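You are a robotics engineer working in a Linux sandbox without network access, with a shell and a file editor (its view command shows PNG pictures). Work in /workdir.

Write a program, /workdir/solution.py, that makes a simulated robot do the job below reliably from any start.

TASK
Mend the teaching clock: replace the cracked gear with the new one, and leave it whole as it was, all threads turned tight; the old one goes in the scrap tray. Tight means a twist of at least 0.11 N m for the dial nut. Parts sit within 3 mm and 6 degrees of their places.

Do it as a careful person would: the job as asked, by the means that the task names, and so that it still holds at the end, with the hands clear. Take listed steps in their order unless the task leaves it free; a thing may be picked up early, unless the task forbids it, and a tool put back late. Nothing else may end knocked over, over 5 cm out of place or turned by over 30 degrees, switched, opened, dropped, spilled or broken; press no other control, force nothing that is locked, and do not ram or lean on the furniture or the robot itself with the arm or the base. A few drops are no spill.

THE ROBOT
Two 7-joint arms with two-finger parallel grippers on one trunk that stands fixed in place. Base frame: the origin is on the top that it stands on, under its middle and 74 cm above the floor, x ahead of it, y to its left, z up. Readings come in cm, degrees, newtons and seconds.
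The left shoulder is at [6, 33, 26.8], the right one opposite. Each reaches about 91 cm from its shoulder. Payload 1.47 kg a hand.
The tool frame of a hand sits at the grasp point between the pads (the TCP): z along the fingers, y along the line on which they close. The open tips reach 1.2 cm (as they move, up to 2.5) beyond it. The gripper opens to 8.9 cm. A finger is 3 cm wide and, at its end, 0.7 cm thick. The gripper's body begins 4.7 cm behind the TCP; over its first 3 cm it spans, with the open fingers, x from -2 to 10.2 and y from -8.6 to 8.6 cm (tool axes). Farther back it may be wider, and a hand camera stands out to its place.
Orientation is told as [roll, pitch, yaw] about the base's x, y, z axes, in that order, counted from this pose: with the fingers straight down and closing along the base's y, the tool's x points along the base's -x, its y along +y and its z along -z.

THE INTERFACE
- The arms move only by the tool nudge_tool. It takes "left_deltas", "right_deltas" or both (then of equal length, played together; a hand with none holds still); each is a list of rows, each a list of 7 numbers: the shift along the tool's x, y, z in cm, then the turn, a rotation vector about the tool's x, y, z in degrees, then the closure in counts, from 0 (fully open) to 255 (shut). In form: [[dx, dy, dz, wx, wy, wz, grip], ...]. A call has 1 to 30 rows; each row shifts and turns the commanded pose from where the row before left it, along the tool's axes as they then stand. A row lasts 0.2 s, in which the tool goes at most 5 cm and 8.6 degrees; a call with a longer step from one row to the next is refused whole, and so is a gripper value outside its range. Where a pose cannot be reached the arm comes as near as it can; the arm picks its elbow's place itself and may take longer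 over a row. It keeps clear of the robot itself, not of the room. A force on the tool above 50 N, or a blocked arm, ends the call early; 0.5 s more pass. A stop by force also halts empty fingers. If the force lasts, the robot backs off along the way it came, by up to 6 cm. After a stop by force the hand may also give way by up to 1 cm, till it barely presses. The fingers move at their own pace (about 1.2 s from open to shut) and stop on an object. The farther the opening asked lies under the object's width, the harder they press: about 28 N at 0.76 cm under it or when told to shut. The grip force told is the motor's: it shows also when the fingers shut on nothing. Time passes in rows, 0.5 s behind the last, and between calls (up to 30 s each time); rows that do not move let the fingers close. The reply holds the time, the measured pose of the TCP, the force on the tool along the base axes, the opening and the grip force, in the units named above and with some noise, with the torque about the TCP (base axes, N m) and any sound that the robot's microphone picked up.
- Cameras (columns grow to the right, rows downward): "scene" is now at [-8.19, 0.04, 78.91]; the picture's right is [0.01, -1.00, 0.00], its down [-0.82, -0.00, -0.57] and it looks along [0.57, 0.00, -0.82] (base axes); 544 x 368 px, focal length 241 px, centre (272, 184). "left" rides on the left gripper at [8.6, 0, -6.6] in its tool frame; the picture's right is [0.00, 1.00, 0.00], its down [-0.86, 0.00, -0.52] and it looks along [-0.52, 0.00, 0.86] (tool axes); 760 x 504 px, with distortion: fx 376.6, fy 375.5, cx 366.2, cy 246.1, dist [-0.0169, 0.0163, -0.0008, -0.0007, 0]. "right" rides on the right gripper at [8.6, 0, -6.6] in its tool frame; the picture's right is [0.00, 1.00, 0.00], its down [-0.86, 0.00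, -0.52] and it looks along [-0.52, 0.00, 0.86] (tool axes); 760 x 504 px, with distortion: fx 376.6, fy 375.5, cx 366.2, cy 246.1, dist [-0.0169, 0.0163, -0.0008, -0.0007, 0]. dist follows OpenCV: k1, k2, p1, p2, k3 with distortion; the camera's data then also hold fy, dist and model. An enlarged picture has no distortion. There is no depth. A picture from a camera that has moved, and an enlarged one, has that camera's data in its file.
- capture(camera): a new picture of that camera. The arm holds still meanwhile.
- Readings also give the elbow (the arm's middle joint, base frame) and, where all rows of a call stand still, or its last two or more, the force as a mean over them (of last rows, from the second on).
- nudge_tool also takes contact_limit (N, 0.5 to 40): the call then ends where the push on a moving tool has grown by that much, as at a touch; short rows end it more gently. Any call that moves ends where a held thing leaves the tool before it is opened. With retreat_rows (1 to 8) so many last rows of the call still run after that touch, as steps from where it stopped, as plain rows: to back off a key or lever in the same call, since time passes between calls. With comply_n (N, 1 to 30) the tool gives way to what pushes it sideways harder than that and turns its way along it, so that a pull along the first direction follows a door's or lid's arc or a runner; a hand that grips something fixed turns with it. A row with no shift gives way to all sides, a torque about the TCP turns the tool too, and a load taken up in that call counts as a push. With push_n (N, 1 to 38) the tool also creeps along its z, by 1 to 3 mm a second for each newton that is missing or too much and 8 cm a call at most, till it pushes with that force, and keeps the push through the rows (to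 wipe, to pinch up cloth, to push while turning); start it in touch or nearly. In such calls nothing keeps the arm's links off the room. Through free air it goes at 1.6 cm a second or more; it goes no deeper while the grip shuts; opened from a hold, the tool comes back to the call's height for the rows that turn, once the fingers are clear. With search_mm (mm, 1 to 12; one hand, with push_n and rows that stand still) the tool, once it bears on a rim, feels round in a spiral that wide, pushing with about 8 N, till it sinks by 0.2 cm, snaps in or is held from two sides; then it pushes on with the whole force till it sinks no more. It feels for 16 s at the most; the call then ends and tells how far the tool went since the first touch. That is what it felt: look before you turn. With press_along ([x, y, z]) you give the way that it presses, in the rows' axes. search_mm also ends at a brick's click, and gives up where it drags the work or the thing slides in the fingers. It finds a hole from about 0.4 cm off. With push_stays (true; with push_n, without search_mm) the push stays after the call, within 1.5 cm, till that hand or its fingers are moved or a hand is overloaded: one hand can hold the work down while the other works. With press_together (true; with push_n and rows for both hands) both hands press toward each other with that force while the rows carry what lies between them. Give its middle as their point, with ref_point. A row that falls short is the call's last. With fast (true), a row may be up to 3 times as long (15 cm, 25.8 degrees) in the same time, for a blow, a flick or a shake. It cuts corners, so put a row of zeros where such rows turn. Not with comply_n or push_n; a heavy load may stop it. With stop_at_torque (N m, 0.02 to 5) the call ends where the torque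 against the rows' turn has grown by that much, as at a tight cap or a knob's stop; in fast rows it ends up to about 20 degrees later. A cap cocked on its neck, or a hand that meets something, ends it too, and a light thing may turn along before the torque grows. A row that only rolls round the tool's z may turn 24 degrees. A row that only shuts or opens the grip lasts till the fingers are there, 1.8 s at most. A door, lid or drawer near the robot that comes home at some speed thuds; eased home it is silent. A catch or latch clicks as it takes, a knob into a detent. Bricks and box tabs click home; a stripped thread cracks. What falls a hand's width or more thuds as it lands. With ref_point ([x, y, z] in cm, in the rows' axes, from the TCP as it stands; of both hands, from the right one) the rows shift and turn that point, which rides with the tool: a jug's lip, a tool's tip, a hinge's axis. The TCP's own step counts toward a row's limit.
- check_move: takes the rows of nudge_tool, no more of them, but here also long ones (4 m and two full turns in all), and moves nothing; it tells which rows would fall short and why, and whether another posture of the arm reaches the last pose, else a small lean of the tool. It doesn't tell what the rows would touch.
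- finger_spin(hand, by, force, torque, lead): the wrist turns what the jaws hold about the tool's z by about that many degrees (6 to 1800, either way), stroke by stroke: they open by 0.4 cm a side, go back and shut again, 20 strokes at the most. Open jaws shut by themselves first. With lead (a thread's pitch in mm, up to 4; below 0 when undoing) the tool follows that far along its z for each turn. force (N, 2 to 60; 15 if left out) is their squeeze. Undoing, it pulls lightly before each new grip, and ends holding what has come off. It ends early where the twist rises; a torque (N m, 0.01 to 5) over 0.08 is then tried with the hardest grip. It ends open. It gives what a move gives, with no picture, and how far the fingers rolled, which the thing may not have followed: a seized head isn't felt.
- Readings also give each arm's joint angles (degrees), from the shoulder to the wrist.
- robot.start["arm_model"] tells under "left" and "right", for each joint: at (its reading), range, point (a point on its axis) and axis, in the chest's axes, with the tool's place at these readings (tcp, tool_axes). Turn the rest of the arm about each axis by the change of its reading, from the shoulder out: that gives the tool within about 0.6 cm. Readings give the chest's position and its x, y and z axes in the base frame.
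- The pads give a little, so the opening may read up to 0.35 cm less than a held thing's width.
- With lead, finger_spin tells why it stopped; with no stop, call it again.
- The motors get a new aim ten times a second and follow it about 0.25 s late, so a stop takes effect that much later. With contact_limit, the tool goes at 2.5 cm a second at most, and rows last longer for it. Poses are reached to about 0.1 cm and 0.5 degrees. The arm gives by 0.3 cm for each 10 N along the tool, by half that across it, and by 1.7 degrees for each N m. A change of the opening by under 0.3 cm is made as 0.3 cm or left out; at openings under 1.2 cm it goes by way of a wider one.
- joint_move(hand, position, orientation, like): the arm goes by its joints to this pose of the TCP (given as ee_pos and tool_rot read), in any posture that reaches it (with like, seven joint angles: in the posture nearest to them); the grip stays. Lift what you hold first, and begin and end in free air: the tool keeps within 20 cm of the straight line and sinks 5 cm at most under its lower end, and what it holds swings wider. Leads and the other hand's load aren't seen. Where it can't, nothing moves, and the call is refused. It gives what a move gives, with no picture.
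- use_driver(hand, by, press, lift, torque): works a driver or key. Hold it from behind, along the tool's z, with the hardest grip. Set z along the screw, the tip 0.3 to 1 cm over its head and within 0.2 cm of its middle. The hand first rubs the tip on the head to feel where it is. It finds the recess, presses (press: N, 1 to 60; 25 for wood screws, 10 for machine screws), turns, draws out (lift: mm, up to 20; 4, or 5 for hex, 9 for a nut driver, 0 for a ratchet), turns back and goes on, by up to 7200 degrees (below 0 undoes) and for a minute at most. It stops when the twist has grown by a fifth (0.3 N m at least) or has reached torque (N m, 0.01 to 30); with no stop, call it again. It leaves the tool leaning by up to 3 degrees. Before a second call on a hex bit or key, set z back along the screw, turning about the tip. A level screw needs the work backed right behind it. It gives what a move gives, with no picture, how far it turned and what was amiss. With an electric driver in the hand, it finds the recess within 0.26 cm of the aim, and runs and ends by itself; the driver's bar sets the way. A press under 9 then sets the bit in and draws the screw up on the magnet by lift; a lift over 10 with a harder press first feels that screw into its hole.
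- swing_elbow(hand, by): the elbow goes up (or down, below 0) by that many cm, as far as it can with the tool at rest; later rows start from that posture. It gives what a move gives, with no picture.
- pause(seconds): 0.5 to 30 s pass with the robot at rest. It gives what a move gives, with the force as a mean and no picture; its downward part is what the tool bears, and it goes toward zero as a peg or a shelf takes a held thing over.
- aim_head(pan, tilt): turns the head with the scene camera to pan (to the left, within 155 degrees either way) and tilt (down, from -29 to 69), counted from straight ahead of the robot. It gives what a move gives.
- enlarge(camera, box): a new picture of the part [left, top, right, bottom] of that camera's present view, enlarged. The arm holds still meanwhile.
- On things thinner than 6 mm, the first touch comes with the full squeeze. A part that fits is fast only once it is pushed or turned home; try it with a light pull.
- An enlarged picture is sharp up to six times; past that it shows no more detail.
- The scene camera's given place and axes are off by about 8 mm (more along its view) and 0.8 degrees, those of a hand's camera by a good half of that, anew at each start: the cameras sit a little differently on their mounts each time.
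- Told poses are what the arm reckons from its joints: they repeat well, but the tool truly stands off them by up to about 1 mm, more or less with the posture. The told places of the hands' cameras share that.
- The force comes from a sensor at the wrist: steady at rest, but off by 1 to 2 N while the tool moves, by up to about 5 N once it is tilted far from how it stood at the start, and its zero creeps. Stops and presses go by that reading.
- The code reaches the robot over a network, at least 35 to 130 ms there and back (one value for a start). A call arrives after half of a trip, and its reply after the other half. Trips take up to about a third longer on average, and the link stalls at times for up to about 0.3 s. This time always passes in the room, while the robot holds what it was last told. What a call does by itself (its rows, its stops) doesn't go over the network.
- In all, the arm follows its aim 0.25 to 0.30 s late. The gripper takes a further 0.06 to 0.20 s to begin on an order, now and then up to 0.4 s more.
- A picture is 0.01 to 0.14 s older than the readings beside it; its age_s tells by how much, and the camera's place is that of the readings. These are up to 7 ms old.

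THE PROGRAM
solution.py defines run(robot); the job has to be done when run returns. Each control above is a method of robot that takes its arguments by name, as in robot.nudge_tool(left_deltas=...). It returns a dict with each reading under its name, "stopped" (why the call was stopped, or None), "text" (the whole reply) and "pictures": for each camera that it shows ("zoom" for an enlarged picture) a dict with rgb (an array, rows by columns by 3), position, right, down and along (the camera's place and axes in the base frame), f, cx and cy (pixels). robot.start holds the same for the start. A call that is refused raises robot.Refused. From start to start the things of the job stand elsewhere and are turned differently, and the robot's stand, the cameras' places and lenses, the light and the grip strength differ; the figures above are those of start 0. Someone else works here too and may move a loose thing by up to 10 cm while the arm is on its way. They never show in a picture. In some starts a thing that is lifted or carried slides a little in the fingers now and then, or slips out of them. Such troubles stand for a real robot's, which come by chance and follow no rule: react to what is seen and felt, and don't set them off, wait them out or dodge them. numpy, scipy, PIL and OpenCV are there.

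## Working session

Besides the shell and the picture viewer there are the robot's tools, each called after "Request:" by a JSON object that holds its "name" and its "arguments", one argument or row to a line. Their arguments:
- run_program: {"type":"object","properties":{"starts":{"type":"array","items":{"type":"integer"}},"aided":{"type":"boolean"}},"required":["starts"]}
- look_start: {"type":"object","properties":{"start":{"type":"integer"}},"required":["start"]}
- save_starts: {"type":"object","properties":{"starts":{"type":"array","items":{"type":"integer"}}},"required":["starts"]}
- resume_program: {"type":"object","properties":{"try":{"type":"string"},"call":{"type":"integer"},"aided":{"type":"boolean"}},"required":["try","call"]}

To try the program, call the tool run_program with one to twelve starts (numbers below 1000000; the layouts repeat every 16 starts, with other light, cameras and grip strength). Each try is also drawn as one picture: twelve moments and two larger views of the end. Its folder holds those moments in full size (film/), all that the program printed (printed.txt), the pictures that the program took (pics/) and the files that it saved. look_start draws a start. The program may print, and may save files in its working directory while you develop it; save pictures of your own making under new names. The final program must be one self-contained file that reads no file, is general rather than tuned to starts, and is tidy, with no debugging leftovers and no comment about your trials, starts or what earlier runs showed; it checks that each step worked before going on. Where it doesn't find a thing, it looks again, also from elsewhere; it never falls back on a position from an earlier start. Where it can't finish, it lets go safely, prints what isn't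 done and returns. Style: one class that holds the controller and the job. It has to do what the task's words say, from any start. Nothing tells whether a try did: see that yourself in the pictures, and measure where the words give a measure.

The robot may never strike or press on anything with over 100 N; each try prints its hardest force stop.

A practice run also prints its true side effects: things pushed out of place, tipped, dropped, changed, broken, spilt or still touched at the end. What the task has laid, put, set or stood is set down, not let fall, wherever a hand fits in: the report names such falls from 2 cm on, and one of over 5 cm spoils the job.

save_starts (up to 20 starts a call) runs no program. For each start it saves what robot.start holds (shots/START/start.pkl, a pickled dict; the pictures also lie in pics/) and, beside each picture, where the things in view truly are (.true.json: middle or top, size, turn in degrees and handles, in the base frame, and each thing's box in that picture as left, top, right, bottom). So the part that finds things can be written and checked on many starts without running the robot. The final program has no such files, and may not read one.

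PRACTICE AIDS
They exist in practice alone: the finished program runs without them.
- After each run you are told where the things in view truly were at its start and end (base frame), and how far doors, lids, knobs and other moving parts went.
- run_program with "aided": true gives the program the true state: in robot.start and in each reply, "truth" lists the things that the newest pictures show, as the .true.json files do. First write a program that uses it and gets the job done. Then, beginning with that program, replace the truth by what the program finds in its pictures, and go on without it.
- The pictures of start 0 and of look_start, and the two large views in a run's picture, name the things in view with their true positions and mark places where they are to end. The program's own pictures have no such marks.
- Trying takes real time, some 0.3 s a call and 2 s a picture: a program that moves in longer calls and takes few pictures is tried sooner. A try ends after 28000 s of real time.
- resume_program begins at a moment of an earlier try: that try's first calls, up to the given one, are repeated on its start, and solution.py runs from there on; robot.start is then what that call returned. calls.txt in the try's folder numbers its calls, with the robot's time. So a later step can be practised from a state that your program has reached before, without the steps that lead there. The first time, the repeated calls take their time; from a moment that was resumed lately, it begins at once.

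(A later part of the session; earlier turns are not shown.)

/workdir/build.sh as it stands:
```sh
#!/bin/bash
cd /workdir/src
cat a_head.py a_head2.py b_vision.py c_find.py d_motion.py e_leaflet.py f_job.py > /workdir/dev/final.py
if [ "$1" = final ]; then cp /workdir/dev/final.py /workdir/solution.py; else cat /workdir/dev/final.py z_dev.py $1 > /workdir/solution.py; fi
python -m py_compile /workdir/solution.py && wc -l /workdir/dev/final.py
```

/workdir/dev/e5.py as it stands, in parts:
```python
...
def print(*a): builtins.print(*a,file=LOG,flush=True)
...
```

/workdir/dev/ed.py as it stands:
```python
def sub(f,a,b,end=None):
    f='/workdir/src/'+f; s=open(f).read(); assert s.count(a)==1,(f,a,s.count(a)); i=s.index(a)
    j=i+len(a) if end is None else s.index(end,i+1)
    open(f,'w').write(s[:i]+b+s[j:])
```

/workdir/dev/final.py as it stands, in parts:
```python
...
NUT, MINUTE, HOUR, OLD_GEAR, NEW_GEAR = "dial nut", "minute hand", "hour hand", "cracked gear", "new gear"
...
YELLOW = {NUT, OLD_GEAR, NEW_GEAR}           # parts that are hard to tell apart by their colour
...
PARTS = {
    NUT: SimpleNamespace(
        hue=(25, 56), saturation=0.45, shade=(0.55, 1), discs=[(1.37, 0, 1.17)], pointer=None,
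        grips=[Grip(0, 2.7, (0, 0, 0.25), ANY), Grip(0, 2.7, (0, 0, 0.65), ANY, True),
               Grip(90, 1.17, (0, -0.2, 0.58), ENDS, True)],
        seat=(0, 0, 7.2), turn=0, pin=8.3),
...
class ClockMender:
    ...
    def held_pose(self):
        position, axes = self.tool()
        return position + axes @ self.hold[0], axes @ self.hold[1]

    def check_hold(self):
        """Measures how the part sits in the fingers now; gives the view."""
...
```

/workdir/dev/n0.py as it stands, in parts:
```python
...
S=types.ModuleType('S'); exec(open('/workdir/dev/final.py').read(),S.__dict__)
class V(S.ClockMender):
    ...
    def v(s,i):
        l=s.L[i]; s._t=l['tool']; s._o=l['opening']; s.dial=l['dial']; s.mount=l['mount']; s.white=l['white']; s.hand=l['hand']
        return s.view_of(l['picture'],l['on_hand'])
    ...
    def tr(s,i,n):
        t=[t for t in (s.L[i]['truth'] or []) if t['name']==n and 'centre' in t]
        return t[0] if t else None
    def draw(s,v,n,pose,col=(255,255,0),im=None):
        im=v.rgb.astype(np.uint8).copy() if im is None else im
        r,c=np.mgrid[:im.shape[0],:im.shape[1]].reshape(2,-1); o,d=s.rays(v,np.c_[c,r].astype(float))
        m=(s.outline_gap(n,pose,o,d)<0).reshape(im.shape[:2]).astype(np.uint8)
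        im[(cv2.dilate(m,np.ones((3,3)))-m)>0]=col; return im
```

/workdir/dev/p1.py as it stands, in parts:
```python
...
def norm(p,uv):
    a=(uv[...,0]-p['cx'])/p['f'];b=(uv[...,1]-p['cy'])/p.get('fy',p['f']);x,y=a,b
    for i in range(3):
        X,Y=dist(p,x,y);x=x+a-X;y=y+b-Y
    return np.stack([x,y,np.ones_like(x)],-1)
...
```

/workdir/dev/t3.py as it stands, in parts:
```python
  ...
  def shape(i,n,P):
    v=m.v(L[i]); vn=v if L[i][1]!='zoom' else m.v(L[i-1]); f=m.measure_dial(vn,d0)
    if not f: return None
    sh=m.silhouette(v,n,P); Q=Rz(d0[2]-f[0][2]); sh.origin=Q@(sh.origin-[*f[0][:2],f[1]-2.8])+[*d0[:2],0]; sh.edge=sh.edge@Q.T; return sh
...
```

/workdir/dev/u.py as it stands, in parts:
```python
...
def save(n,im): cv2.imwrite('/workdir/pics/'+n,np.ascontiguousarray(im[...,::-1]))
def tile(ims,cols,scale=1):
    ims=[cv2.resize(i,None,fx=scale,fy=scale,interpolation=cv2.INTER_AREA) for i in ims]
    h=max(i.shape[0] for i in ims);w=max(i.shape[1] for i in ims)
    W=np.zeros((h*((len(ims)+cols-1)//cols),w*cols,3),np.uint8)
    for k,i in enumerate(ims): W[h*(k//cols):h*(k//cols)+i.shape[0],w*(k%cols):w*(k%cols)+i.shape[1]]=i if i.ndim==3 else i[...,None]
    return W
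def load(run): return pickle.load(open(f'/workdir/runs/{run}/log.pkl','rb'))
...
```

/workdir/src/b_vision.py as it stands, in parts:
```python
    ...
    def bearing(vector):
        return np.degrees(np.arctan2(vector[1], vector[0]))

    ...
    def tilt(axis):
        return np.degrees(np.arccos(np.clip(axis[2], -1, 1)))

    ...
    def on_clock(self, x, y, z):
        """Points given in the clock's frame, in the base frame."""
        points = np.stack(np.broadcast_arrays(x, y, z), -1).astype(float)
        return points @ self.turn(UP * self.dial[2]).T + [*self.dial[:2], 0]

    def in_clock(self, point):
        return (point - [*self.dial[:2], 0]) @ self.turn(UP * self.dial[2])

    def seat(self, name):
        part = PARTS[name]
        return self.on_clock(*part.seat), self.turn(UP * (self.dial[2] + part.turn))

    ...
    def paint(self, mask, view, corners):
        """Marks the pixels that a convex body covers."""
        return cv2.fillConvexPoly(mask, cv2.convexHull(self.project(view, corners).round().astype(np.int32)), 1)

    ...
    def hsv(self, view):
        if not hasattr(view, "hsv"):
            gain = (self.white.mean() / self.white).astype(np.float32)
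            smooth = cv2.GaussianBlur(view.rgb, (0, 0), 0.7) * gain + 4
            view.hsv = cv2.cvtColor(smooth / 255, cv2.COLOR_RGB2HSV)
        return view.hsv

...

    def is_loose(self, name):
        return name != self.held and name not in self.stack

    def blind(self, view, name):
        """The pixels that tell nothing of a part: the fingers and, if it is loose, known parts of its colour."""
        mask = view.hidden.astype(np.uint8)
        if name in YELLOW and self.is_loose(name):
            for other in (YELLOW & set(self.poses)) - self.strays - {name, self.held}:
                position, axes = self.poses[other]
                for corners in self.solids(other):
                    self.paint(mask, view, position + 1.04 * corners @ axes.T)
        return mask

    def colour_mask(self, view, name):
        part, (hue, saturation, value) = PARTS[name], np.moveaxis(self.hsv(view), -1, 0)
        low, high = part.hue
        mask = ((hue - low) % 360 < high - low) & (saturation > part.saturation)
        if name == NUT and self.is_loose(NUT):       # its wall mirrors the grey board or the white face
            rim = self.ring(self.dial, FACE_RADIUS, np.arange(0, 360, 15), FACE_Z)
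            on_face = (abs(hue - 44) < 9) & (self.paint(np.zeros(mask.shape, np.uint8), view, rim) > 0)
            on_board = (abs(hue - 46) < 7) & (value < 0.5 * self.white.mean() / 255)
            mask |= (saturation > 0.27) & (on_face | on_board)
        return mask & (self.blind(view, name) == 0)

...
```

View /workdir/pics/c.png

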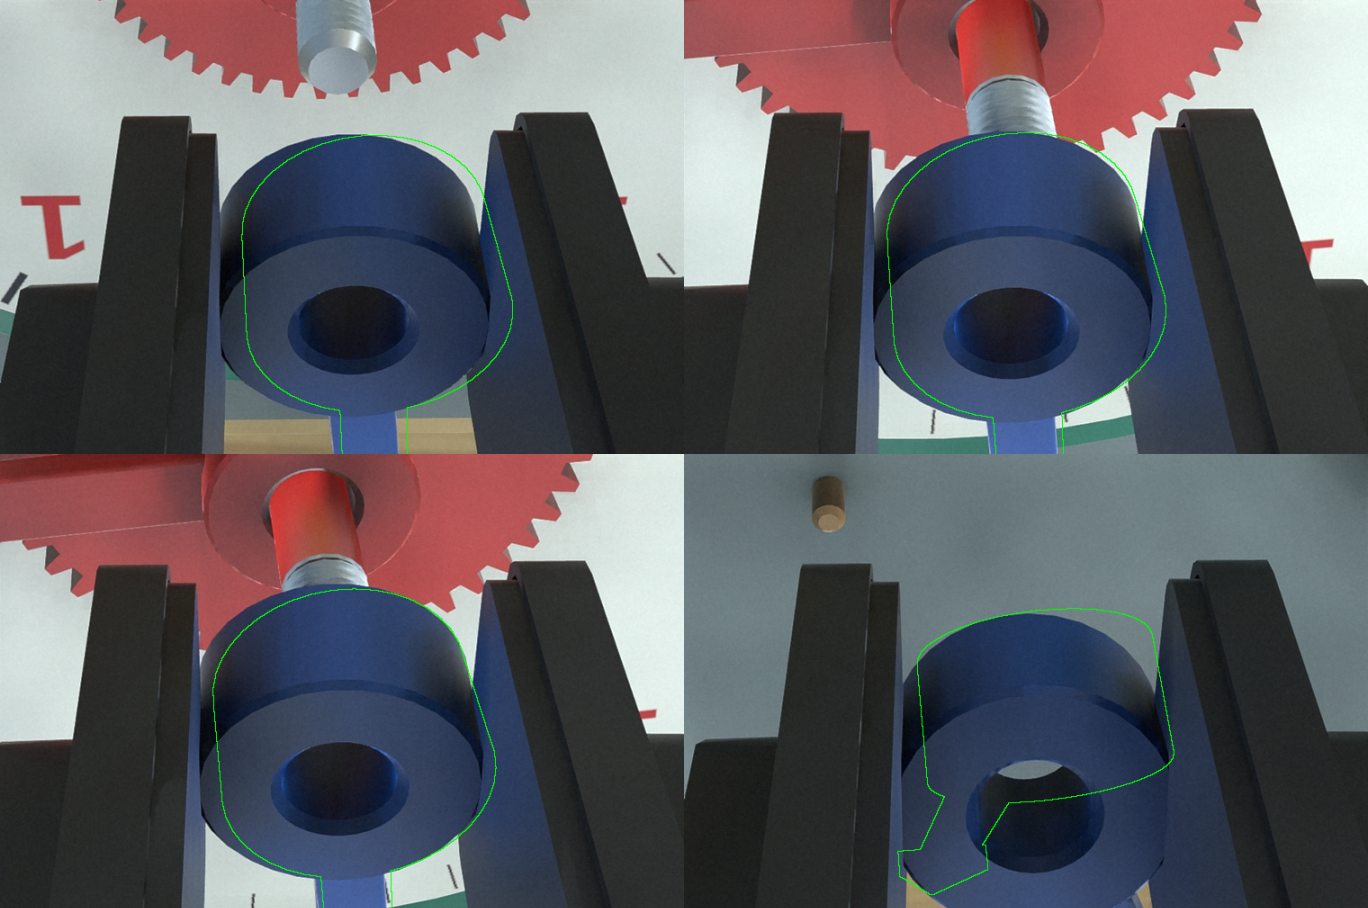

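```bash
cd /workdir/dev; export OMP_NUM_THREADS=1; cat > n53.py <<'E'
from n0 import *
import glob,os
CEN={S.MINUTE:[4.05,0,.535],S.HOUR:[1.385,0,1.05],S.NEW_GEAR:[0,0,1.05],S.OLD_GEAR:[0,0,1.05],S.NUT:[0,0,.585]}
rows=[]
for d in sorted(glob.glob('/workdir/runs/035_*')+glob.glob('/workdir/runs/031_*')):
    r=os.path.basename(d); m=V(r); seen=set()
    for i,l in enumerate(m.L[:-2]):
        if l['held'] and l['picture'].get('dist') is not None and m.L[i+1]['picture'].get('dist') is None and m.L[i+2]['held']==l['held'] or False:
            n=l['held']; hold=m.L[i+2]['hold']; p,R=l['tool']; m.dial=l['dial']
            t=m.tr(i,n)
            if not t or np.hypot(*m.in_clock(p)[:2])>6 or n in seen: continue
            seen.add(n)
            pose=(p+R@hold[0],R@hold[1]); c=pose[0]+pose[1]@CEN[n]
            true_in_tool=(np.array(t['centre'])-p)@R; nom=l['hold'][0]+l['hold'][1]@CEN[n]
            rows.append((n,r,i,l['hand'][0],((c-p)@R-true_in_tool).round(2),(nom-true_in_tool).round(2),round(m.tilt(pose[1][:,2])),t['tilt'],round(m.bearing(l['hold'][1][:,0]))))
pickle.dump(rows,open('n53.pkl','wb'))
for n in (S.NEW_GEAR,S.HOUR,S.MINUTE,S.NUT):
    print(n,'   fit-true   nominal-true  fit tilt, true tilt, heading')
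    for x in rows:
        if x[0]==n: print('  ',x[1][4:],*x[2:])
E
python n53.py
```

```text
new gear    fit-true   nominal-true  fit tilt, true tilt, heading
   start80 34 l [-0.03  0.06 -0.  ] [-0.   -0.01  0.05] 2 1 -104
   start81 26 r [-0.08  0.05 -0.06] [ 0.31 -0.03  0.03] 2 1 -46
   start82 26 r [-0.01  0.06  0.01] [-0.    0.02 -0.06] 2 2 -90
   start83 26 r [-0.02 -0.05 -0.12] [-0.01 -0.05 -0.08] 1 2 45
   start84 26 r [-0.11  0.01  0.03] [-0.12  0.02  0.01] 1 1 -90
   start85 26 r [ 0.04  0.05 -0.04] [-0.05  0.   -0.1 ] 1 0 -150
   start86 26 r [ 0.06  0.03 -0.02] [ 0.06  0.04 -0.02] 2 2 -45
   start87 35 r [-0.03  0.02  0.04] [-0.05  0.01  0.01] 1 1 -135
   start88 26 l [ 0.03 -0.05 -0.1 ] [ 0.03  0.01 -0.05] 0 0 45
   start89 28 l [-0.06  0.05  0.03] [0.07 0.01 0.08] 2 0 -62
   start90 26 r [0.   0.08 0.01] [ 0.02  0.06 -0.01] 1 1 -90
   start91 32 l [0.09 0.06 0.01] [ 0.08  0.05 -0.02] 1 2 -75
   start100 26 r [-0.03 -0.   -0.04] [-0.08 -0.06 -0.03] 1 1 -75
   start104 26 l [ 0.02 -0.   -0.08] [ 0.01 -0.04 -0.03] 1 1 45
   start105 39 l [-0.   -0.12 -0.01] [ 0.08 -0.09  0.01] 2 1 -62
   start107 31 l [-0.01  0.05  0.02] [-0.   -0.01  0.05] 1 2 -46
   start92 26 l [ 0.03 -0.1   0.02] [ 0.04 -0.06 -0.02] 1 1 -105
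   start93 26 r [-0.11  0.06 -0.07] [-0.14  0.   -0.03] 1 2 -60
   start94 26 l [ 0.02  0.1  -0.04] [ 0.07  0.   -0.03] 1 1 -61
   start95 26 l [ 0.04  0.17 -0.06] [ 0.03  0.06 -0.06] 1 2 -61
   start96 26 r [-0.09 -0.04 -0.02] [-0.1  -0.04 -0.  ] 1 1 -60
   start97 26 r [-0.01  0.03  0.05] [-0.01 -0.05  0.11] 0 1 -46
   start98 26 r [0.08 0.07 0.03] [0.09 0.04 0.05] 1 1 -90
   start99 36 r [-0.01  0.06 -0.1 ] [-0.06  0.02 -0.05] 2 2 45
hour hand    fit-true   nominal-true  fit tilt, true tilt, heading
   start80 42 l [-0.07 -0.01 -0.  ] [-0.04 -0.01 -0.05] 0 1 0
   start81 32 r [ 0.04 -0.06 -0.04] [-0.02 -0.1  -0.07] 1 1 0
   start82 32 r [-0.09  0.05 -0.06] [-0.09  0.02 -0.11] 1 1 0
   start83 32 r [-0.08  0.01 -0.09] [-0.1 -0.  -0.1] 0 1 0
   start84 32 r [-0.07  0.04 -0.08] [-0.08  0.05 -0.19] 1 1 0
   start85 32 r [-0.11  0.01 -0.02] [-0.09 -0.01 -0.08] 1 1 0
   start86 32 r [-0.04 -0.01 -0.07] [-0.01  0.   -0.1 ] 0 1 0
   start87 41 r [-0.14 -0.04 -0.06] [-0.15 -0.   -0.06] 0 1 0
   start88 34 l [ 0.02 -0.07 -0.05] [-0.07 -0.03 -0.02] 1 0 0
   start89 36 l [-0.11  0.04 -0.03] [-0.17  0.05 -0.01] 0 1 0
   start90 32 r [-0.13  0.09 -0.18] [-0.13  0.05 -0.16] 1 1 0
   start91 40 l [-0.07  0.01 -0.01] [-0.08 -0.04 -0.01] 1 1 0
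   start100 32 r [-0.03  0.05 -0.06] [-0.08 -0.01 -0.08] 0 0 0
   start104 32 l [ 0.01  0.04 -0.11] [-0.07  0.   -0.05] 0 0 0
   start105 47 l [ 0.18 -0.01 -0.05] [ 0.08 -0.06 -0.04] 1 1 0
   start107 37 l [-0.13  0.11 -0.01] [-0.1   0.03 -0.02] 1 1 0
   start92 32 l [-0.   -0.03 -0.07] [-0.02  0.06 -0.08] 1 1 180
   start93 34 r [-0.09 -0.01 -0.11] [-0.1  -0.09 -0.05] 1 1 0
   start94 32 l [ 0.07  0.06 -0.06] [ 0.02  0.02 -0.05] 1 1 0
   start95 42 l [-0.02 -0.03 -0.04] [-0.04 -0.04 -0.06] 1 1 0
   start96 32 r [-0.03 -0.11 -0.13] [-0.07 -0.08 -0.09] 0 1 0
   start97 34 r [-0.03 -0.08 -0.  ] [-0.   -0.08 -0.02] 1 1 0
   start98 32 r [-0.08  0.08 -0.07] [-0.07  0.04 -0.05] 1 1 0
   start99 44 r [-0.04 -0.02 -0.07] [-0.11 -0.02 -0.09] 1 1 0
minute hand    fit-true   nominal-true  fit tilt, true tilt, heading
   start80 48 l [-0.13  0.03  0.09] [-0.03  0.01  0.01] 1 1 180
   start81 38 r [ 0.04 -0.03 -0.06] [0.07 0.04 0.04] 1 1 0
   start82 38 r [ 0.07  0.09 -0.05] [0.05 0.05 0.07] 1 0 0
   start83 40 r [-0.07 -0.    0.05] [ 0.09  0.02 -0.02] 1 1 180
   start84 38 r [ 0.02 -0.   -0.02] [0.07 0.   0.06] 1 0 0
   start85 38 r [ 0.08  0.05 -0.07] [0.04 0.04 0.08] 1 1 0
   start86 38 r [-0.11  0.03 -0.03] [-0.08  0.05  0.04] 1 2 0
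   start87 47 r [ 0.05  0.03 -0.  ] [ 0.04 -0.03  0.09] 0 1 0
   start88 40 l [-0.22  0.06  0.1 ] [-0.14  0.07  0.02] 1 2 180
   start89 42 l [-0.08  0.12  0.03] [0.03 0.1  0.03] 1 1 180
   start90 38 r [-0.1  -0.06 -0.06] [-0.06 -0.06 -0.09] 0 0 0
   start91 46 l [0.   0.03 0.06] [ 0.09 -0.03  0.04] 1 1 180
   start100 38 r [ 0.03  0.04 -0.01] [0.03 0.06 0.08] 1 1 0
   start104 38 l [-0.03  0.13  0.08] [ 0.07  0.12 -0.01] 0 0 180
   start105 53 l [-0.04 -0.16  0.07] [ 0.12 -0.28 -0.05] 1 1 180
   start107 45 l [-0.05 -0.    0.11] [ 0.03 -0.09  0.01] 1 1 180
   start92 38 l [-0.08 -0.05  0.02] [-0.09 -0.07  0.07] 1 1 0
   start93 40 r [ 0.02  0.11 -0.01] [-0.    0.08  0.07] 0 1 0
   start94 38 l [-0.18  0.05  0.26] [ 0.08 -0.43 -0.05] 3 2 180
   start95 48 l [-0.04  0.19  0.03] [ 0.04  0.18 -0.08] 1 1 180
   start96 38 r [ 0.1  -0.   -0.11] [ 0.08 -0.06  0.02] 1 1 0
   start97 40 r [-0.    0.06  0.05] [0.06 0.04 0.12] 0 1 0
   start98 38 r [0.07 0.06 0.03] [0.03 0.04 0.11] 1 1 0
   start99 66 r [0.01 0.03 0.03] [ 0.12  0.02 -0.05] 0 0 180
dial nut    fit-true   nominal-true  fit tilt, true tilt, heading
   start80 56 l [ 0.09  0.05 -0.09] [-0.03 -0.04 -0.06] 3 0 -150
   start81 46 r [0.   0.04 0.04] [ 0.06  0.01 -0.  ] 3 3 0
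   start82 44 r [0.01 0.01 0.11] [ 0.05 -0.02  0.05] 3 1 -60
   start83 48 r [ 0.05  0.12 -0.09] [-0.1   0.05 -0.13] 1 1 -150
   start84 44 r [-0.15 -0.02  0.05] [-0.11 -0.01  0.01] 3 2 -60
   start85 44 r [ 0.13  0.12 -0.08] [ 0.09  0.04 -0.07] 3 1 -75
   start86 44 r [ 0.04 -0.04 -0.13] [-0.08  0.01  0.04] 2 2 -60
   start87 53 r [ 0.02 -0.06 -0.02] [-0.03 -0.05  0.01] 2 1 -75
   start88 48 l [ 0.1  -0.04 -0.01] [-0.15 -0.02 -0.02] 3 1 -150
   start89 50 l [ 0.13  0.05 -0.1 ] [ 0.02 -0.02  0.02] 9 1 -165
   start90 44 r [ 0.04  0.08 -0.06] [0.08 0.04 0.  ] 1 2 -90
   start91 52 l [ 0.19  0.11 -0.08] [ 0.03 -0.08 -0.03] 4 1 -165
   start100 44 r [ 0.02  0.01 -0.04] [-0.02 -0.05 -0.05] 3 2 -75
   start105 61 l [ 0.12  0.23 -0.09] [ 0.03  0.14 -0.03] 3 0 -165
   start107 53 l [ 0.12  0.04 -0.07] [ 0.14 -0.01 -0.01] 5 1 -150
   start92 44 l [ 0.11 -0.04  0.01] [-0.05 -0.05  0.02] 2 1 135
   start93 46 r [-0.05  0.11  0.03] [ 0.02  0.12 -0.02] 2 1 -60
   start94 66 l [ 0.33 -0.03 -0.21] [ 0.05 -0.01 -0.05] 6 1 -165
   start95 58 l [ 0.48 -0.02 -0.27] [ 0.08 -0.    0.01] 8 1 -165
   start96 44 r [ 0.17  0.01 -0.1 ] [ 0.06 -0.01 -0.04] 1 1 -60
   start97 46 r [0.03 0.06 0.14] [ 0.04  0.01 -0.01] 5 1 0
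   start98 44 r [ 0.02 -0.09 -0.06] [-0.04 -0.05 -0.02] 2 1 -75
   start99 74 r [-0.01 -0.01 -0.02] [-0.03 -0.04 -0.07] 3 1 -150
```

```bash
cd /workdir/dev; export OMP_NUM_THREADS=1; cat > n54.py <<'E'
from n0 import *
ims=[]
for r,i,n in (('035_start94',39,S.MINUTE),('031_start88',41,S.MINUTE),('035_start95',59,S.NUT),('035_start94',67,S.NUT),('031_start89',51,S.NUT),('035_start95',27,S.NEW_GEAR)):
    m=V(r); v=m.v(i); m.held=n; m.stack=[]; p,R=v.tool
    f=lambda h:(p+R@h[0],R@h[1])
    im=v.rgb.astype(np.uint8).copy()
    cm=m.colour_mask(v,n).astype(np.uint8); im[(cv2.dilate(cm,np.ones((3,3)))-cm)>0]=(255,255,255)
    h=v.hidden.astype(np.uint8); im[(cv2.dilate(h,np.ones((3,3)))-h)>0]=(255,0,255)
    im=m.draw(v,n,f(m.L[i+1]['hold']),(0,255,0),im); im=m.draw(v,n,f(m.L[i]['hold']),(0,255,255),im)
    ims.append(im); print(r,m.mount.round(2),v.opening)
save('c.png',tile(ims,2,.9))
E
python n54.py
```

```text
035_start94 [-0.65 -0.02  1.66 -0.02  0.36  0.41] 2.2
031_start88 [-0.5   0.08  0.58  0.45  0.45  0.02] 2.21
035_start95 [-0.29 -0.19 -0.01  0.64 -0.1   0.19] 2.6
035_start94 [-0.65 -0.02  1.66 -0.02  0.36  0.41] 2.6
031_start89 [ 0.42  0.06  0.45 -0.3  -0.51 -0.23] 2.69
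035_start95 [-0.29 -0.19 -0.01  0.64 -0.1   0.19] 1.6
```

View /workdir/pics/c.png

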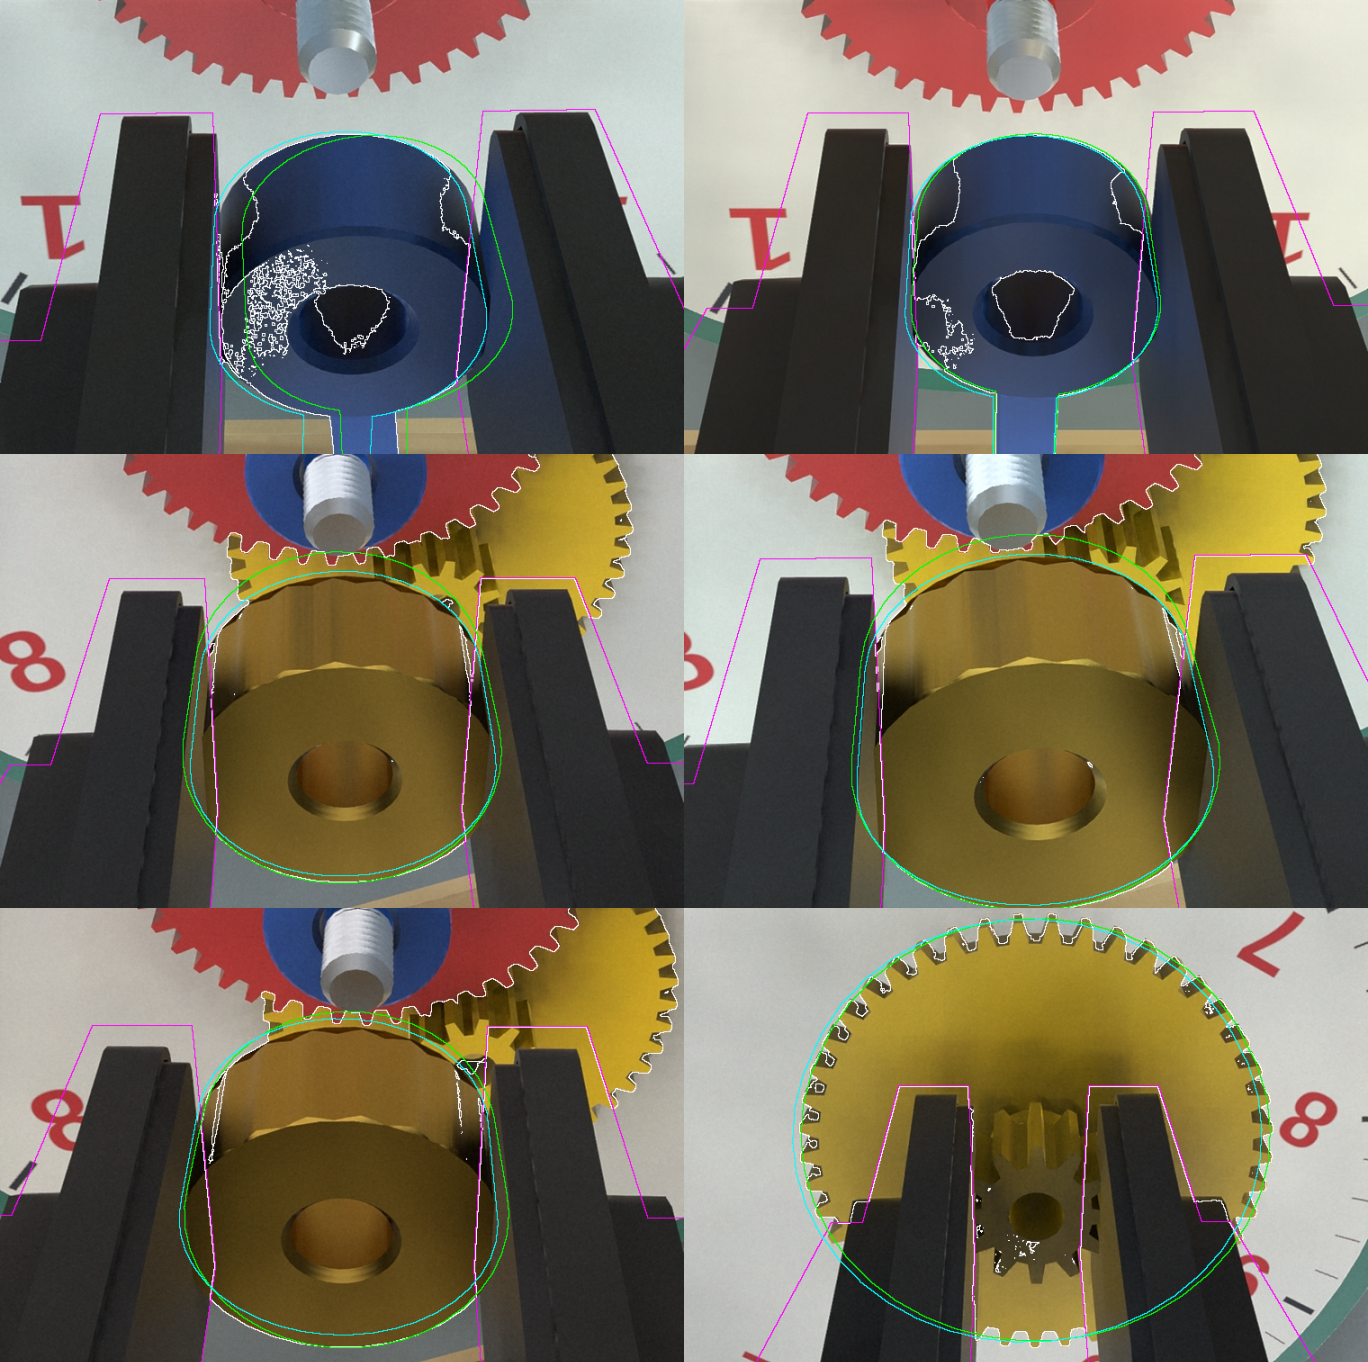

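```bash
cd /workdir/dev; nproc; free -g | head -2; export OMP_NUM_THREADS=1; cat > n55.py <<'E'
# collect check_hold cases
from n0 import *
import glob,os
cases=[]
for d in sorted(glob.glob('/workdir/runs/0[23]*_start*')):
    r=os.path.basename(d)
    if not os.path.exists(d+'/log.pkl') or int(r[:3])<21: continue
    try: L=load(r)
    except Exception as e: continue
    for i,l in enumerate(L[:-2]):
        if l['held'] and l['picture'].get('dist') is not None and L[i+1]['picture'].get('dist') is None and L[i+1]['held']==l['held'] and l['truth']:
            t=[t for t in l['truth'] if t['name']==l['held'] and 'centre' in t]
            if not t: continue
            first=not(i>1 and L[i-1]['held']==l['held'])
            others={x['name']:x for x in l['truth'] if 'centre' in x}
            cases.append(dict(run=r,i=i,first=first,L=L[i:i+2],t=t[0],others=others))
print(len(cases),sum(c['first'] for c in cases))
keep=[c for c in cases if c['first']]
pickle.dump(keep,open('/tmp/holds.pkl','wb'))
E
time python n55.py; ls -la /tmp/holds.pkl
```

```text
2
               total        used        free      shared  buff/cache   available
Mem:               3           0           2           0           1           3
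561 358
-rw-r--r-- 1 agent agent 824738819 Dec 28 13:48 /tmp/holds.pkl
real	0m2.827s
user	0m0.595s
sys	0m2.077s
```

```bash
cd /workdir/dev; export OMP_NUM_THREADS=1; cat > n56.py <<'E'
# benchmark of check_hold
from n0 import *
import sys,multiprocessing as mp
CEN={S.MINUTE:[4.05,0,.535],S.HOUR:[1.385,0,1.05],S.NEW_GEAR:[0,0,1.05],S.OLD_GEAR:[0,0,1.05],S.NUT:[0,0,.585]}
C=pickle.load(open('/tmp/holds.pkl','rb'))
START=pickle.load(open('/workdir/shots/0/start.pkl','rb'))
if len(sys.argv)>2: exec(open(sys.argv[2]).read())
class W(V):
    def __init__(s,c):
        s.L=c['L']; S.ClockMender.__init__(s,types.SimpleNamespace(start=START))
    def look(s): return s.v(0)
    def look_closely(s,*a): return s.v(1)
def setup(c):
    m=W(c); l=c['L'][0]; m.held=l['held']; m.hold=l['hold']; m.dial=l['dial']; m.stack=[]
    g=c['others'].get(S.NEW_GEAR); o=c['others'].get(S.OLD_GEAR)
    for n,t in ((S.NEW_GEAR,g),(S.OLD_GEAR,o)):
        if t and n!=m.held and np.linalg.norm(np.array(t['centre'])[:2]-m.seat(n)[0][:2])<.5: m.poses[n]=m.seat(n); m.stack.append(n)
    return m
def one(k):
    c=C[k]; m=setup(c); l=c['L'][0]; n=m.held; p,R=l['tool']; t=c['t']
    _,ok=m.check_hold(); pose=m.held_pose()
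    true=(np.array(t['centre'])-p)@R
    return dict(k=k,n=n,run=c['run'],i=c['i'],ok=ok,over=np.hypot(*m.in_clock(p)[:2])<7,fit=m.hold[0]+m.hold[1]@CEN[n]-true,nom=l['hold'][0]+l['hold'][1]@CEN[n]-true,
                tilt=m.tilt(pose[1][:,2]),ntilt=m.tilt((R@l['hold'][1])[:,2]),ttilt=t['tilt'],head=round(m.bearing(l['hold'][1][:,0])),hold=m.hold)
if __name__=='__main__':
    sel=[k for k,c in enumerate(C) if c['L'][0]['held'][:3] in sys.argv[1].split(',')]
    with mp.Pool(2) as P: rows=P.map(one,sel,4)
    pickle.dump(rows,open('/tmp/holdrows.pkl','wb'))
    for n in CEN:
        r=[x for x in rows if x['n']==n]
        if not r: continue
        for tag,q in (('still',[x for x in r if np.linalg.norm(x['nom'])<.3]),('moved',[x for x in r if np.linalg.norm(x['nom'])>=.3])):
            if not q: continue
            f=np.array([x['fit'] for x in q]); o=np.array([x['nom'] for x in q])
            print('%-12s %s n%d ok%d fit mean %s sd %s | nom mean %s sd %s | tilt err %.1f'%(n,tag,len(q),sum(x['ok'] for x in q),f.mean(0).round(2),f.std(0).round(2),o.mean(0).round(2),o.std(0).round(2),np.mean([abs(x['tilt']-x['ttilt']) for x in q])))
        for x in r:
            if np.linalg.norm(x['fit'])>.27 or np.linalg.norm(x['nom'])>=.3 or abs(x['tilt']-x['ttilt'])>4.5 or not x['ok']:
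                print('    ',x['k'],x['run'],x['i'],'over' if x['over'] else 'away','' if x['ok'] else 'UNSEEN','fit',x['fit'].round(2),'nom',x['nom'].round(2),'tilt %.0f nom %.0f true %d'%(x['tilt'],x['ntilt'],x['ttilt']),x['head'])
E
time python n56.py min,dia,hou,new,cra
```

```text
minute hand  still n93 ok93 fit mean [-0.05  0.04  0.02] sd [0.1  0.08 0.1 ] | nom mean [0.01 0.02 0.05] sd [0.06 0.08 0.08] | tilt err 0.6
minute hand  moved n12 ok11 fit mean [-0.17  0.04 -0.59] sd [0.4  0.13 2.18] | nom mean [-0.1  -0.07 -0.45] sd [0.42 0.26 2.23] | tilt err 1.6
     1 021_start64 11 away  fit [ 0.07  0.03 -0.06] nom [0.04 0.3  0.12] tilt 3 nom 0 true 2 0
     28 021_start68 47 over  fit [-0.38  0.06  0.35] nom [0.06 0.11 0.04] tilt 123 nom 125 true 125 180
     43 021_start69 67 away  fit [-0.39  0.07  0.4 ] nom [0.02 0.13 0.04] tilt 123 nom 125 true 125 180
     65 021_start72 19 away  fit [-0.02  0.59  0.06] nom [-0.06  0.01  0.03] tilt 179 nom 180 true 179 180
     66 021_start72 31 away  fit [-0.02  0.   -0.32] nom [-0.04  0.03  0.02] tilt 5 nom 0 true 1 180
     107 022_start2 30 away  fit [-0.37 -0.05  0.31] nom [-0.11 -0.07  0.04] tilt 7 nom 0 true 1 -105
     136 023_start6 11 away  fit [ 0.04 -0.07 -0.05] nom [ 0.09 -0.35 -0.07] tilt 1 nom 0 true 2 0
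     142 023_start8 11 away  fit [-0.28  0.03  0.21] nom [-0.09  0.01  0.4 ] tilt 6 nom 0 true 4 180
     159 029_start9 65 over  fit [-0.28  0.04  0.14] nom [-0.08 -0.01 -0.04] tilt 1 nom 0 true 1 180
     160 029_start9 73 away  fit [-0.11  0.01  0.05] nom [-0.11  0.22  0.43] tilt 5 nom 0 true 5 180
     166 031_start80 14 away  fit [-0.08 -0.08  0.04] nom [-0.13 -0.16  0.31] tilt 4 nom 0 true 3 180
     246 031_start90 14 away  fit [-0.06  0.02  0.07] nom [-0.02 -0.16  0.25] tilt 3 nom 0 true 3 0
     277 035_start105 26 away  fit [ 0.02  0.14 -0.01] nom [ 0.16 -0.4   0.33] tilt 3 nom 1 true 4 0
     282 035_start105 53 over  fit [-0.04 -0.16  0.07] nom [ 0.12 -0.28 -0.05] tilt 1 nom 0 true 1 180
     314 035_start94 38 over  fit [-0.18  0.05  0.26] nom [ 0.08 -0.43 -0.05] tilt 3 nom 0 true 2 180
     315 035_start94 58 over  fit [-0.18  0.12  0.24] nom [ 0.05 -0.02  0.02] tilt 3 nom 0 true 1 180
     318 035_start95 14 away  fit [-0.05  0.02  0.06] nom [-0.05 -0.    0.38] tilt 5 nom 0 true 5 180
     334 035_start97 14 away  fit [0.08 0.06 0.13] nom [0.16 0.07 0.36] tilt 6 nom 0 true 6 0
     350 035_start99 14 away UNSEEN fit [-1.46  0.4  -7.82] nom [-1.46  0.4  -7.82] tilt 0 nom 0 true 12 180
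hour hand    still n71 ok71 fit mean [-0.03  0.01 -0.06] sd [0.08 0.05 0.05] | nom mean [-0.09 -0.01 -0.06] sd [0.06 0.05 0.05] | tilt err 0.4
hour hand    moved n7 ok7 fit mean [0.29 0.05 0.03] sd [0.44 0.95 0.14] | nom mean [0.23 0.04 0.07] sd [0.41 0.91 0.19] | tilt err 0.7
     92 021_start78 23 away  fit [-0.22  0.11 -0.1 ] nom [-0.31 -0.01 -0.05] tilt 1 nom 0 true 1 0
     95 021_start78 39 over  fit [-0.25  0.08 -0.09] nom [-0.31 -0.02 -0.02] tilt 0 nom 0 true 1 0
     153 029_start9 20 away  fit [ 0.48 -1.26  0.07] nom [ 0.43 -1.2   0.21] tilt 1 nom 0 true 2 0
     156 029_start9 38 over  fit [ 0.58 -1.12  0.23] nom [ 0.65 -1.23  0.24] tilt 1 nom 0 true 0 0
     157 029_start9 51 away  fit [ 0.87  1.14 -0.02] nom [0.56 1.33 0.21] tilt 2 nom 0 true 1 0
     158 029_start9 59 over  fit [0.67 1.45 0.23] nom [0.67 0.96 0.2 ] tilt 1 nom 0 true 0 -16
     161 029_start9 77 away  fit [-0.12 -0.05 -0.11] nom [-0.06  0.47 -0.33] tilt 4 nom 0 true 4 0
     278 035_start105 31 away  fit [ 0.21  0.13 -0.14] nom [ 0.14  0.06 -0.01] tilt 1 nom 0 true 1 0
new gear     still n36 ok36 fit mean [-0.01  0.04 -0.02] sd [0.07 0.08 0.05] | nom mean [-0.01  0.   -0.02] sd [0.07 0.04 0.05] | tilt err 0.5
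new gear     moved n1 ok1 fit mean [-0.08  0.05 -0.06] sd [0. 0. 0.] | nom mean [ 0.31 -0.03  0.03] sd [0. 0. 0.] | tilt err 1.2
     94 021_start78 31 over  fit [-0.07  0.32 -0.12] nom [-0.11  0.1  -0.04] tilt 1 nom 0 true 2 -61
     177 031_start81 26 over  fit [-0.08  0.05 -0.06] nom [ 0.31 -0.03  0.03] tilt 2 nom 0 true 1 -46
cracked gear still n33 ok33 fit mean [-0.02  0.04 -0.01] sd [0.07 0.06 0.05] | nom mean [-0.17 -0.    0.04] sd [0.06 0.04 0.06] | tilt err 0.3
cracked gear moved n4 ok4 fit mean [-0.13  0.09 -0.  ] sd [0.05 0.09 0.05] | nom mean [-0.34  0.    0.11] sd [0.03 0.02 0.11] | tilt err 0.2
     31 021_start68 66 away  fit [-0.11 -0.03 -0.02] nom [-0.37 -0.02  0.19] tilt 5 nom 0 true 5 -45
     93 021_start78 27 away  fit [-0.21  0.22  0.  ] nom [-0.36  0.01 -0.01] tilt 4 nom 0 true 4 -45
     154 029_start9 24 away  fit [-0.14  0.1   0.07] nom [-0.29  0.04  0.25] tilt 3 nom 0 true 3 -45
     208 031_start85 22 away  fit [-0.08  0.07 -0.07] nom [-0.32 -0.02  0.03] tilt 5 nom 0 true 5 -45
dial nut     still n100 ok100 fit mean [ 0.03  0.02 -0.01] sd [0.09 0.07 0.08] | nom mean [0.   0.   0.02] sd [0.07 0.04 0.06] | tilt err 8.0
dial nut     moved n1 ok1 fit mean [ 0.21  0.01 -0.18] sd [0. 0. 0.] | nom mean [ 0.07  0.02 -0.3 ] sd [0. 0. 0.] | tilt err 1.7
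     25 021_start67 69 over  fit [-0.04 -0.04  0.11] nom [-0.04 -0.04  0.04] tilt 12 nom 0 true 0 -150
     97 021_start78 59 over  fit [ 0.14  0.03 -0.11] nom [-0.03 -0.08  0.03] tilt 14 nom 0 true 1 -165
     99 022_start0 27 away  fit [ 0.14  0.07 -0.07] nom [ 0.08 -0.06 -0.03] tilt 4 nom 0 true 178 15
     104 022_start10 26 away  fit [-0.21 -0.    0.25] nom [-0.04  0.01  0.03] tilt 6 nom 0 true 1 90
     122 022_start8 30 over  fit [ 0.21  0.01 -0.18] nom [ 0.07  0.02 -0.3 ] tilt 2 nom 0 true 0 15
     126 023_start1 7 away  fit [-0.05  0.03  0.03] nom [ 0.03  0.03 -0.04] tilt 7 nom 0 true 1 0
     130 023_start2 26 away  fit [-0.03  0.02 -0.06] nom [-0.09  0.01 -0.01] tilt 2 nom 0 true 179 -60
     131 023_start2 30 over  fit [ 0.05 -0.06 -0.09] nom [ 0.13 -0.03 -0.05] tilt 2 nom 0 true 180 -60
     143 029_start11 15 away  fit [-0.23 -0.1   0.12] nom [-0.02 -0.    0.05] tilt 6 nom 0 true 0 0
     173 031_start81 10 away  fit [ 0.01  0.05 -0.05] nom [ 0.08  0.05 -0.08] tilt 5 nom 0 true 0 0
     197 031_start84 10 away  fit [-0.08  0.    0.02] nom [-0.04  0.    0.04] tilt 5 nom 0 true 0 0
     244 031_start89 50 over  fit [ 0.13  0.05 -0.1 ] nom [ 0.02 -0.02  0.02] tilt 9 nom 0 true 1 -165
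     283 035_start105 61 over  fit [ 0.12  0.23 -0.09] nom [ 0.03  0.14 -0.03] tilt 3 nom 0 true 0 -165
     316 035_start94 66 over  fit [ 0.33 -0.03 -0.21] nom [ 0.05 -0.01 -0.05] tilt 6 nom 0 true 1 -165
     324 035_start95 58 over  fit [ 0.48 -0.02 -0.27] nom [ 0.08 -0.    0.01] tilt 8 nom 0 true 1 -165
     333 035_start97 10 away  fit [-0.04  0.07  0.11] nom [0.09 0.08 0.08] tilt 5 nom 0 true 0 0
real	0m31.843s
user	0m59.360s
sys	0m2.318s
```

```bash
cd /workdir/src; export OMP_NUM_THREADS=1; PYTHONPATH=../dev python - <<'E'
from ed import sub
sub('b_vision.py','''    def is_loose(self, name):
        return name != self.held and name not in self.stack

''','')
sub('b_vision.py','if name in YELLOW and self.is_loose(name):','if name in YELLOW and name not in self.stack:')
sub('b_vision.py','if name == NUT and self.is_loose(NUT):       #','if name == NUT and NUT not in (*self.stack, self.held):      #')
sub('b_vision.py','the fingers and, if it is loose, known parts of its colour','the fingers and, unless it is mounted, others of its colour')
E
cd ..; ./build.sh; cd dev; python n56.py dia | grep -v "true 1[78]"
cat > v1.py <<'E'
S.PARTS[S.MINUTE].saturation=0.24
E
python n56.py min v1.py
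```

```text
1753 /workdir/dev/final.py
dial nut     still n100 ok100 fit mean [ 0.01  0.02 -0.01] sd [0.08 0.07 0.07] | nom mean [0.   0.   0.02] sd [0.07 0.04 0.06] | tilt err 7.4
dial nut     moved n1 ok1 fit mean [ 0.11 -0.01 -0.09] sd [0. 0. 0.] | nom mean [ 0.07  0.02 -0.3 ] sd [0. 0. 0.] | tilt err 0.8
     104 022_start10 26 away  fit [-0.21 -0.    0.25] nom [-0.04  0.01  0.03] tilt 6 nom 0 true 1 90
     122 022_start8 30 over  fit [ 0.11 -0.01 -0.09] nom [ 0.07  0.02 -0.3 ] tilt 1 nom 0 true 0 15
     126 023_start1 7 away  fit [-0.05  0.03  0.03] nom [ 0.03  0.03 -0.04] tilt 7 nom 0 true 1 0
     143 029_start11 15 away  fit [-0.23 -0.1   0.12] nom [-0.02 -0.    0.05] tilt 6 nom 0 true 0 0
     173 031_start81 10 away  fit [ 0.01  0.05 -0.05] nom [ 0.08  0.05 -0.08] tilt 5 nom 0 true 0 0
     197 031_start84 10 away  fit [-0.08  0.    0.02] nom [-0.04  0.    0.04] tilt 5 nom 0 true 0 0
     307 035_start93 46 over  fit [-0.16  0.14  0.11] nom [ 0.02  0.12 -0.02] tilt 7 nom 0 true 1 -60
     333 035_start97 10 away  fit [-0.04  0.07  0.11] nom [0.09 0.08 0.08] tilt 5 nom 0 true 0 0
minute hand  still n93 ok93 fit mean [-0.02  0.03 -0.01] sd [0.07 0.07 0.08] | nom mean [0.01 0.02 0.05] sd [0.06 0.08 0.08] | tilt err 0.6
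minute hand  moved n12 ok11 fit mean [-0.13  0.03 -0.62] sd [0.41 0.13 2.17] | nom mean [-0.1  -0.07 -0.45] sd [0.42 0.26 2.23] | tilt err 1.4
     1 021_start64 11 away  fit [ 0.06  0.03 -0.03] nom [0.04 0.3  0.12] tilt 2 nom 0 true 2 0
     65 021_start72 19 away  fit [ 0.03  0.36 -0.5 ] nom [-0.06  0.01  0.03] tilt 173 nom 180 true 179 180
     136 023_start6 11 away  fit [ 0.05 -0.07 -0.07] nom [ 0.09 -0.35 -0.07] tilt 1 nom 0 true 2 0
     142 023_start8 11 away  fit [-0.06  0.01  0.01] nom [-0.09  0.01  0.4 ] tilt 4 nom 0 true 4 180
     160 029_start9 73 away  fit [-0.11  0.01  0.05] nom [-0.11  0.22  0.43] tilt 5 nom 0 true 5 180
     166 031_start80 14 away  fit [-0.08 -0.08  0.04] nom [-0.13 -0.16  0.31] tilt 4 nom 0 true 3 180
     246 031_start90 14 away  fit [-0.06  0.02  0.05] nom [-0.02 -0.16  0.25] tilt 3 nom 0 true 3 0
     277 035_start105 26 away  fit [ 0.02  0.14 -0.02] nom [ 0.16 -0.4   0.33] tilt 4 nom 1 true 4 0
     282 035_start105 53 over  fit [-0.02 -0.16  0.05] nom [ 0.12 -0.28 -0.05] tilt 1 nom 0 true 1 180
     314 035_start94 38 over  fit [ 0.04 -0.04  0.07] nom [ 0.08 -0.43 -0.05] tilt 1 nom 0 true 2 180
     318 035_start95 14 away  fit [-0.05  0.01  0.06] nom [-0.05 -0.    0.38] tilt 5 nom 0 true 5 180
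     334 035_start97 14 away  fit [0.1  0.06 0.13] nom [0.16 0.07 0.36] tilt 6 nom 0 true 6 0
     350 035_start99 14 away UNSEEN fit [-1.46  0.4  -7.82] nom [-1.46  0.4  -7.82] tilt 0 nom 0 true 12 180
```

```bash
cd /workdir/dev; export OMP_NUM_THREADS=1; cat > n57.py <<'E'
from n0 import *
import glob,os
for d in sorted(glob.glob('/workdir/runs/035_*')+glob.glob('/workdir/runs/031_*')):
    r=os.path.basename(d); m=V(r); worst=np.zeros(3); wi=0
    for i,l in enumerate(m.L):
        if not l['on_hand'] or l['dial'] is None or np.allclose(l['white'],1) or l['picture'].get('dist') is None or i%2: continue
        v=m.v(i); h=m.hsv(v); t=m.tr(i,S.MINUTE)
        board=m.paint(np.zeros(h.shape[:2],np.uint8),v,m.on_clock(np.array([-30,30,30,-30]),np.array([-14,-14,14,14]),.8))>0
        core=((h[...,0]>205)&(h[...,0]<250)&(h[...,1]>.4)).astype(np.uint8); near=cv2.dilate(core,np.ones((21,21)))>0
        n=np.array([((h[...,0]>205)&(h[...,0]<250)&(h[...,1]>s)&board&~near&~v.hidden).sum() for s in (.24,.27,.33)])
        if n[0]>worst[0]: wi=i
        worst=np.maximum(worst,n)
    print(r,worst,wi,end=' | ')
E
python n57.py; cat > v1.py <<'E'
S.PARTS[S.MINUTE].saturation=0.27
E
python n56.py min v1.py | head -6
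```

```text
031_start80 [61. 15.  2.] 58 | 031_start81 [161.  60.   6.] 16 | 031_start82 [272.  45.   1.] 48 | 031_start83 [25. 13.  3.] 18 | 031_start84 [210.  47.   1.] 48 | 031_start85 [2163.  934.  118.] 20 | 031_start86 [45. 20.  2.] 20 | 031_start87 [33. 19.  4.] 20 | 031_start88 [59. 56.  3.] 14 | 031_start89 [34. 33. 28.] 42 | 031_start90 [24. 15.  6.] 14 | 031_start91 [36. 27. 10.] 42 | 035_start100 [12.  6.  0.] 40 | 035_start104 [42. 39. 16.] 14 | 035_start105 [125.  31.  21.] 12 | 035_start107 [40.  5.  1.] 18 | 035_start92 [6. 2. 0.] 34 | 035_start93 [18.  7.  0.] 36 | 035_start94 [109.  58.  11.] 62 | 035_start95 [80. 29.  3.] 54 | 035_start96 [42. 18.  5.] 48 | 035_start97 [8. 1. 0.] 16 | 035_start98 [6. 2. 0.] 14 | 035_start99 [19. 18.  2.] 24 | minute hand  still n93 ok93 fit mean [-0.02  0.03 -0.01] sd [0.07 0.07 0.08] | nom mean [0.01 0.02 0.05] sd [0.06 0.08 0.08] | tilt err 0.6
minute hand  moved n12 ok11 fit mean [-0.14  0.03 -0.62] sd [0.4  0.13 2.17] | nom mean [-0.1  -0.07 -0.45] sd [0.42 0.26 2.23] | tilt err 1.4
     1 021_start64 11 away  fit [ 0.06  0.03 -0.04] nom [0.04 0.3  0.12] tilt 2 nom 0 true 2 0
     65 021_start72 19 away  fit [ 0.02  0.44 -0.42] nom [-0.06  0.01  0.03] tilt 174 nom 180 true 179 180
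     66 021_start72 31 away  fit [-0.02  0.02 -0.29] nom [-0.04  0.03  0.02] tilt 3 nom 0 true 1 180
     136 023_start6 11 away  fit [ 0.04 -0.07 -0.06] nom [ 0.09 -0.35 -0.07] tilt 1 nom 0 true 2 0
```

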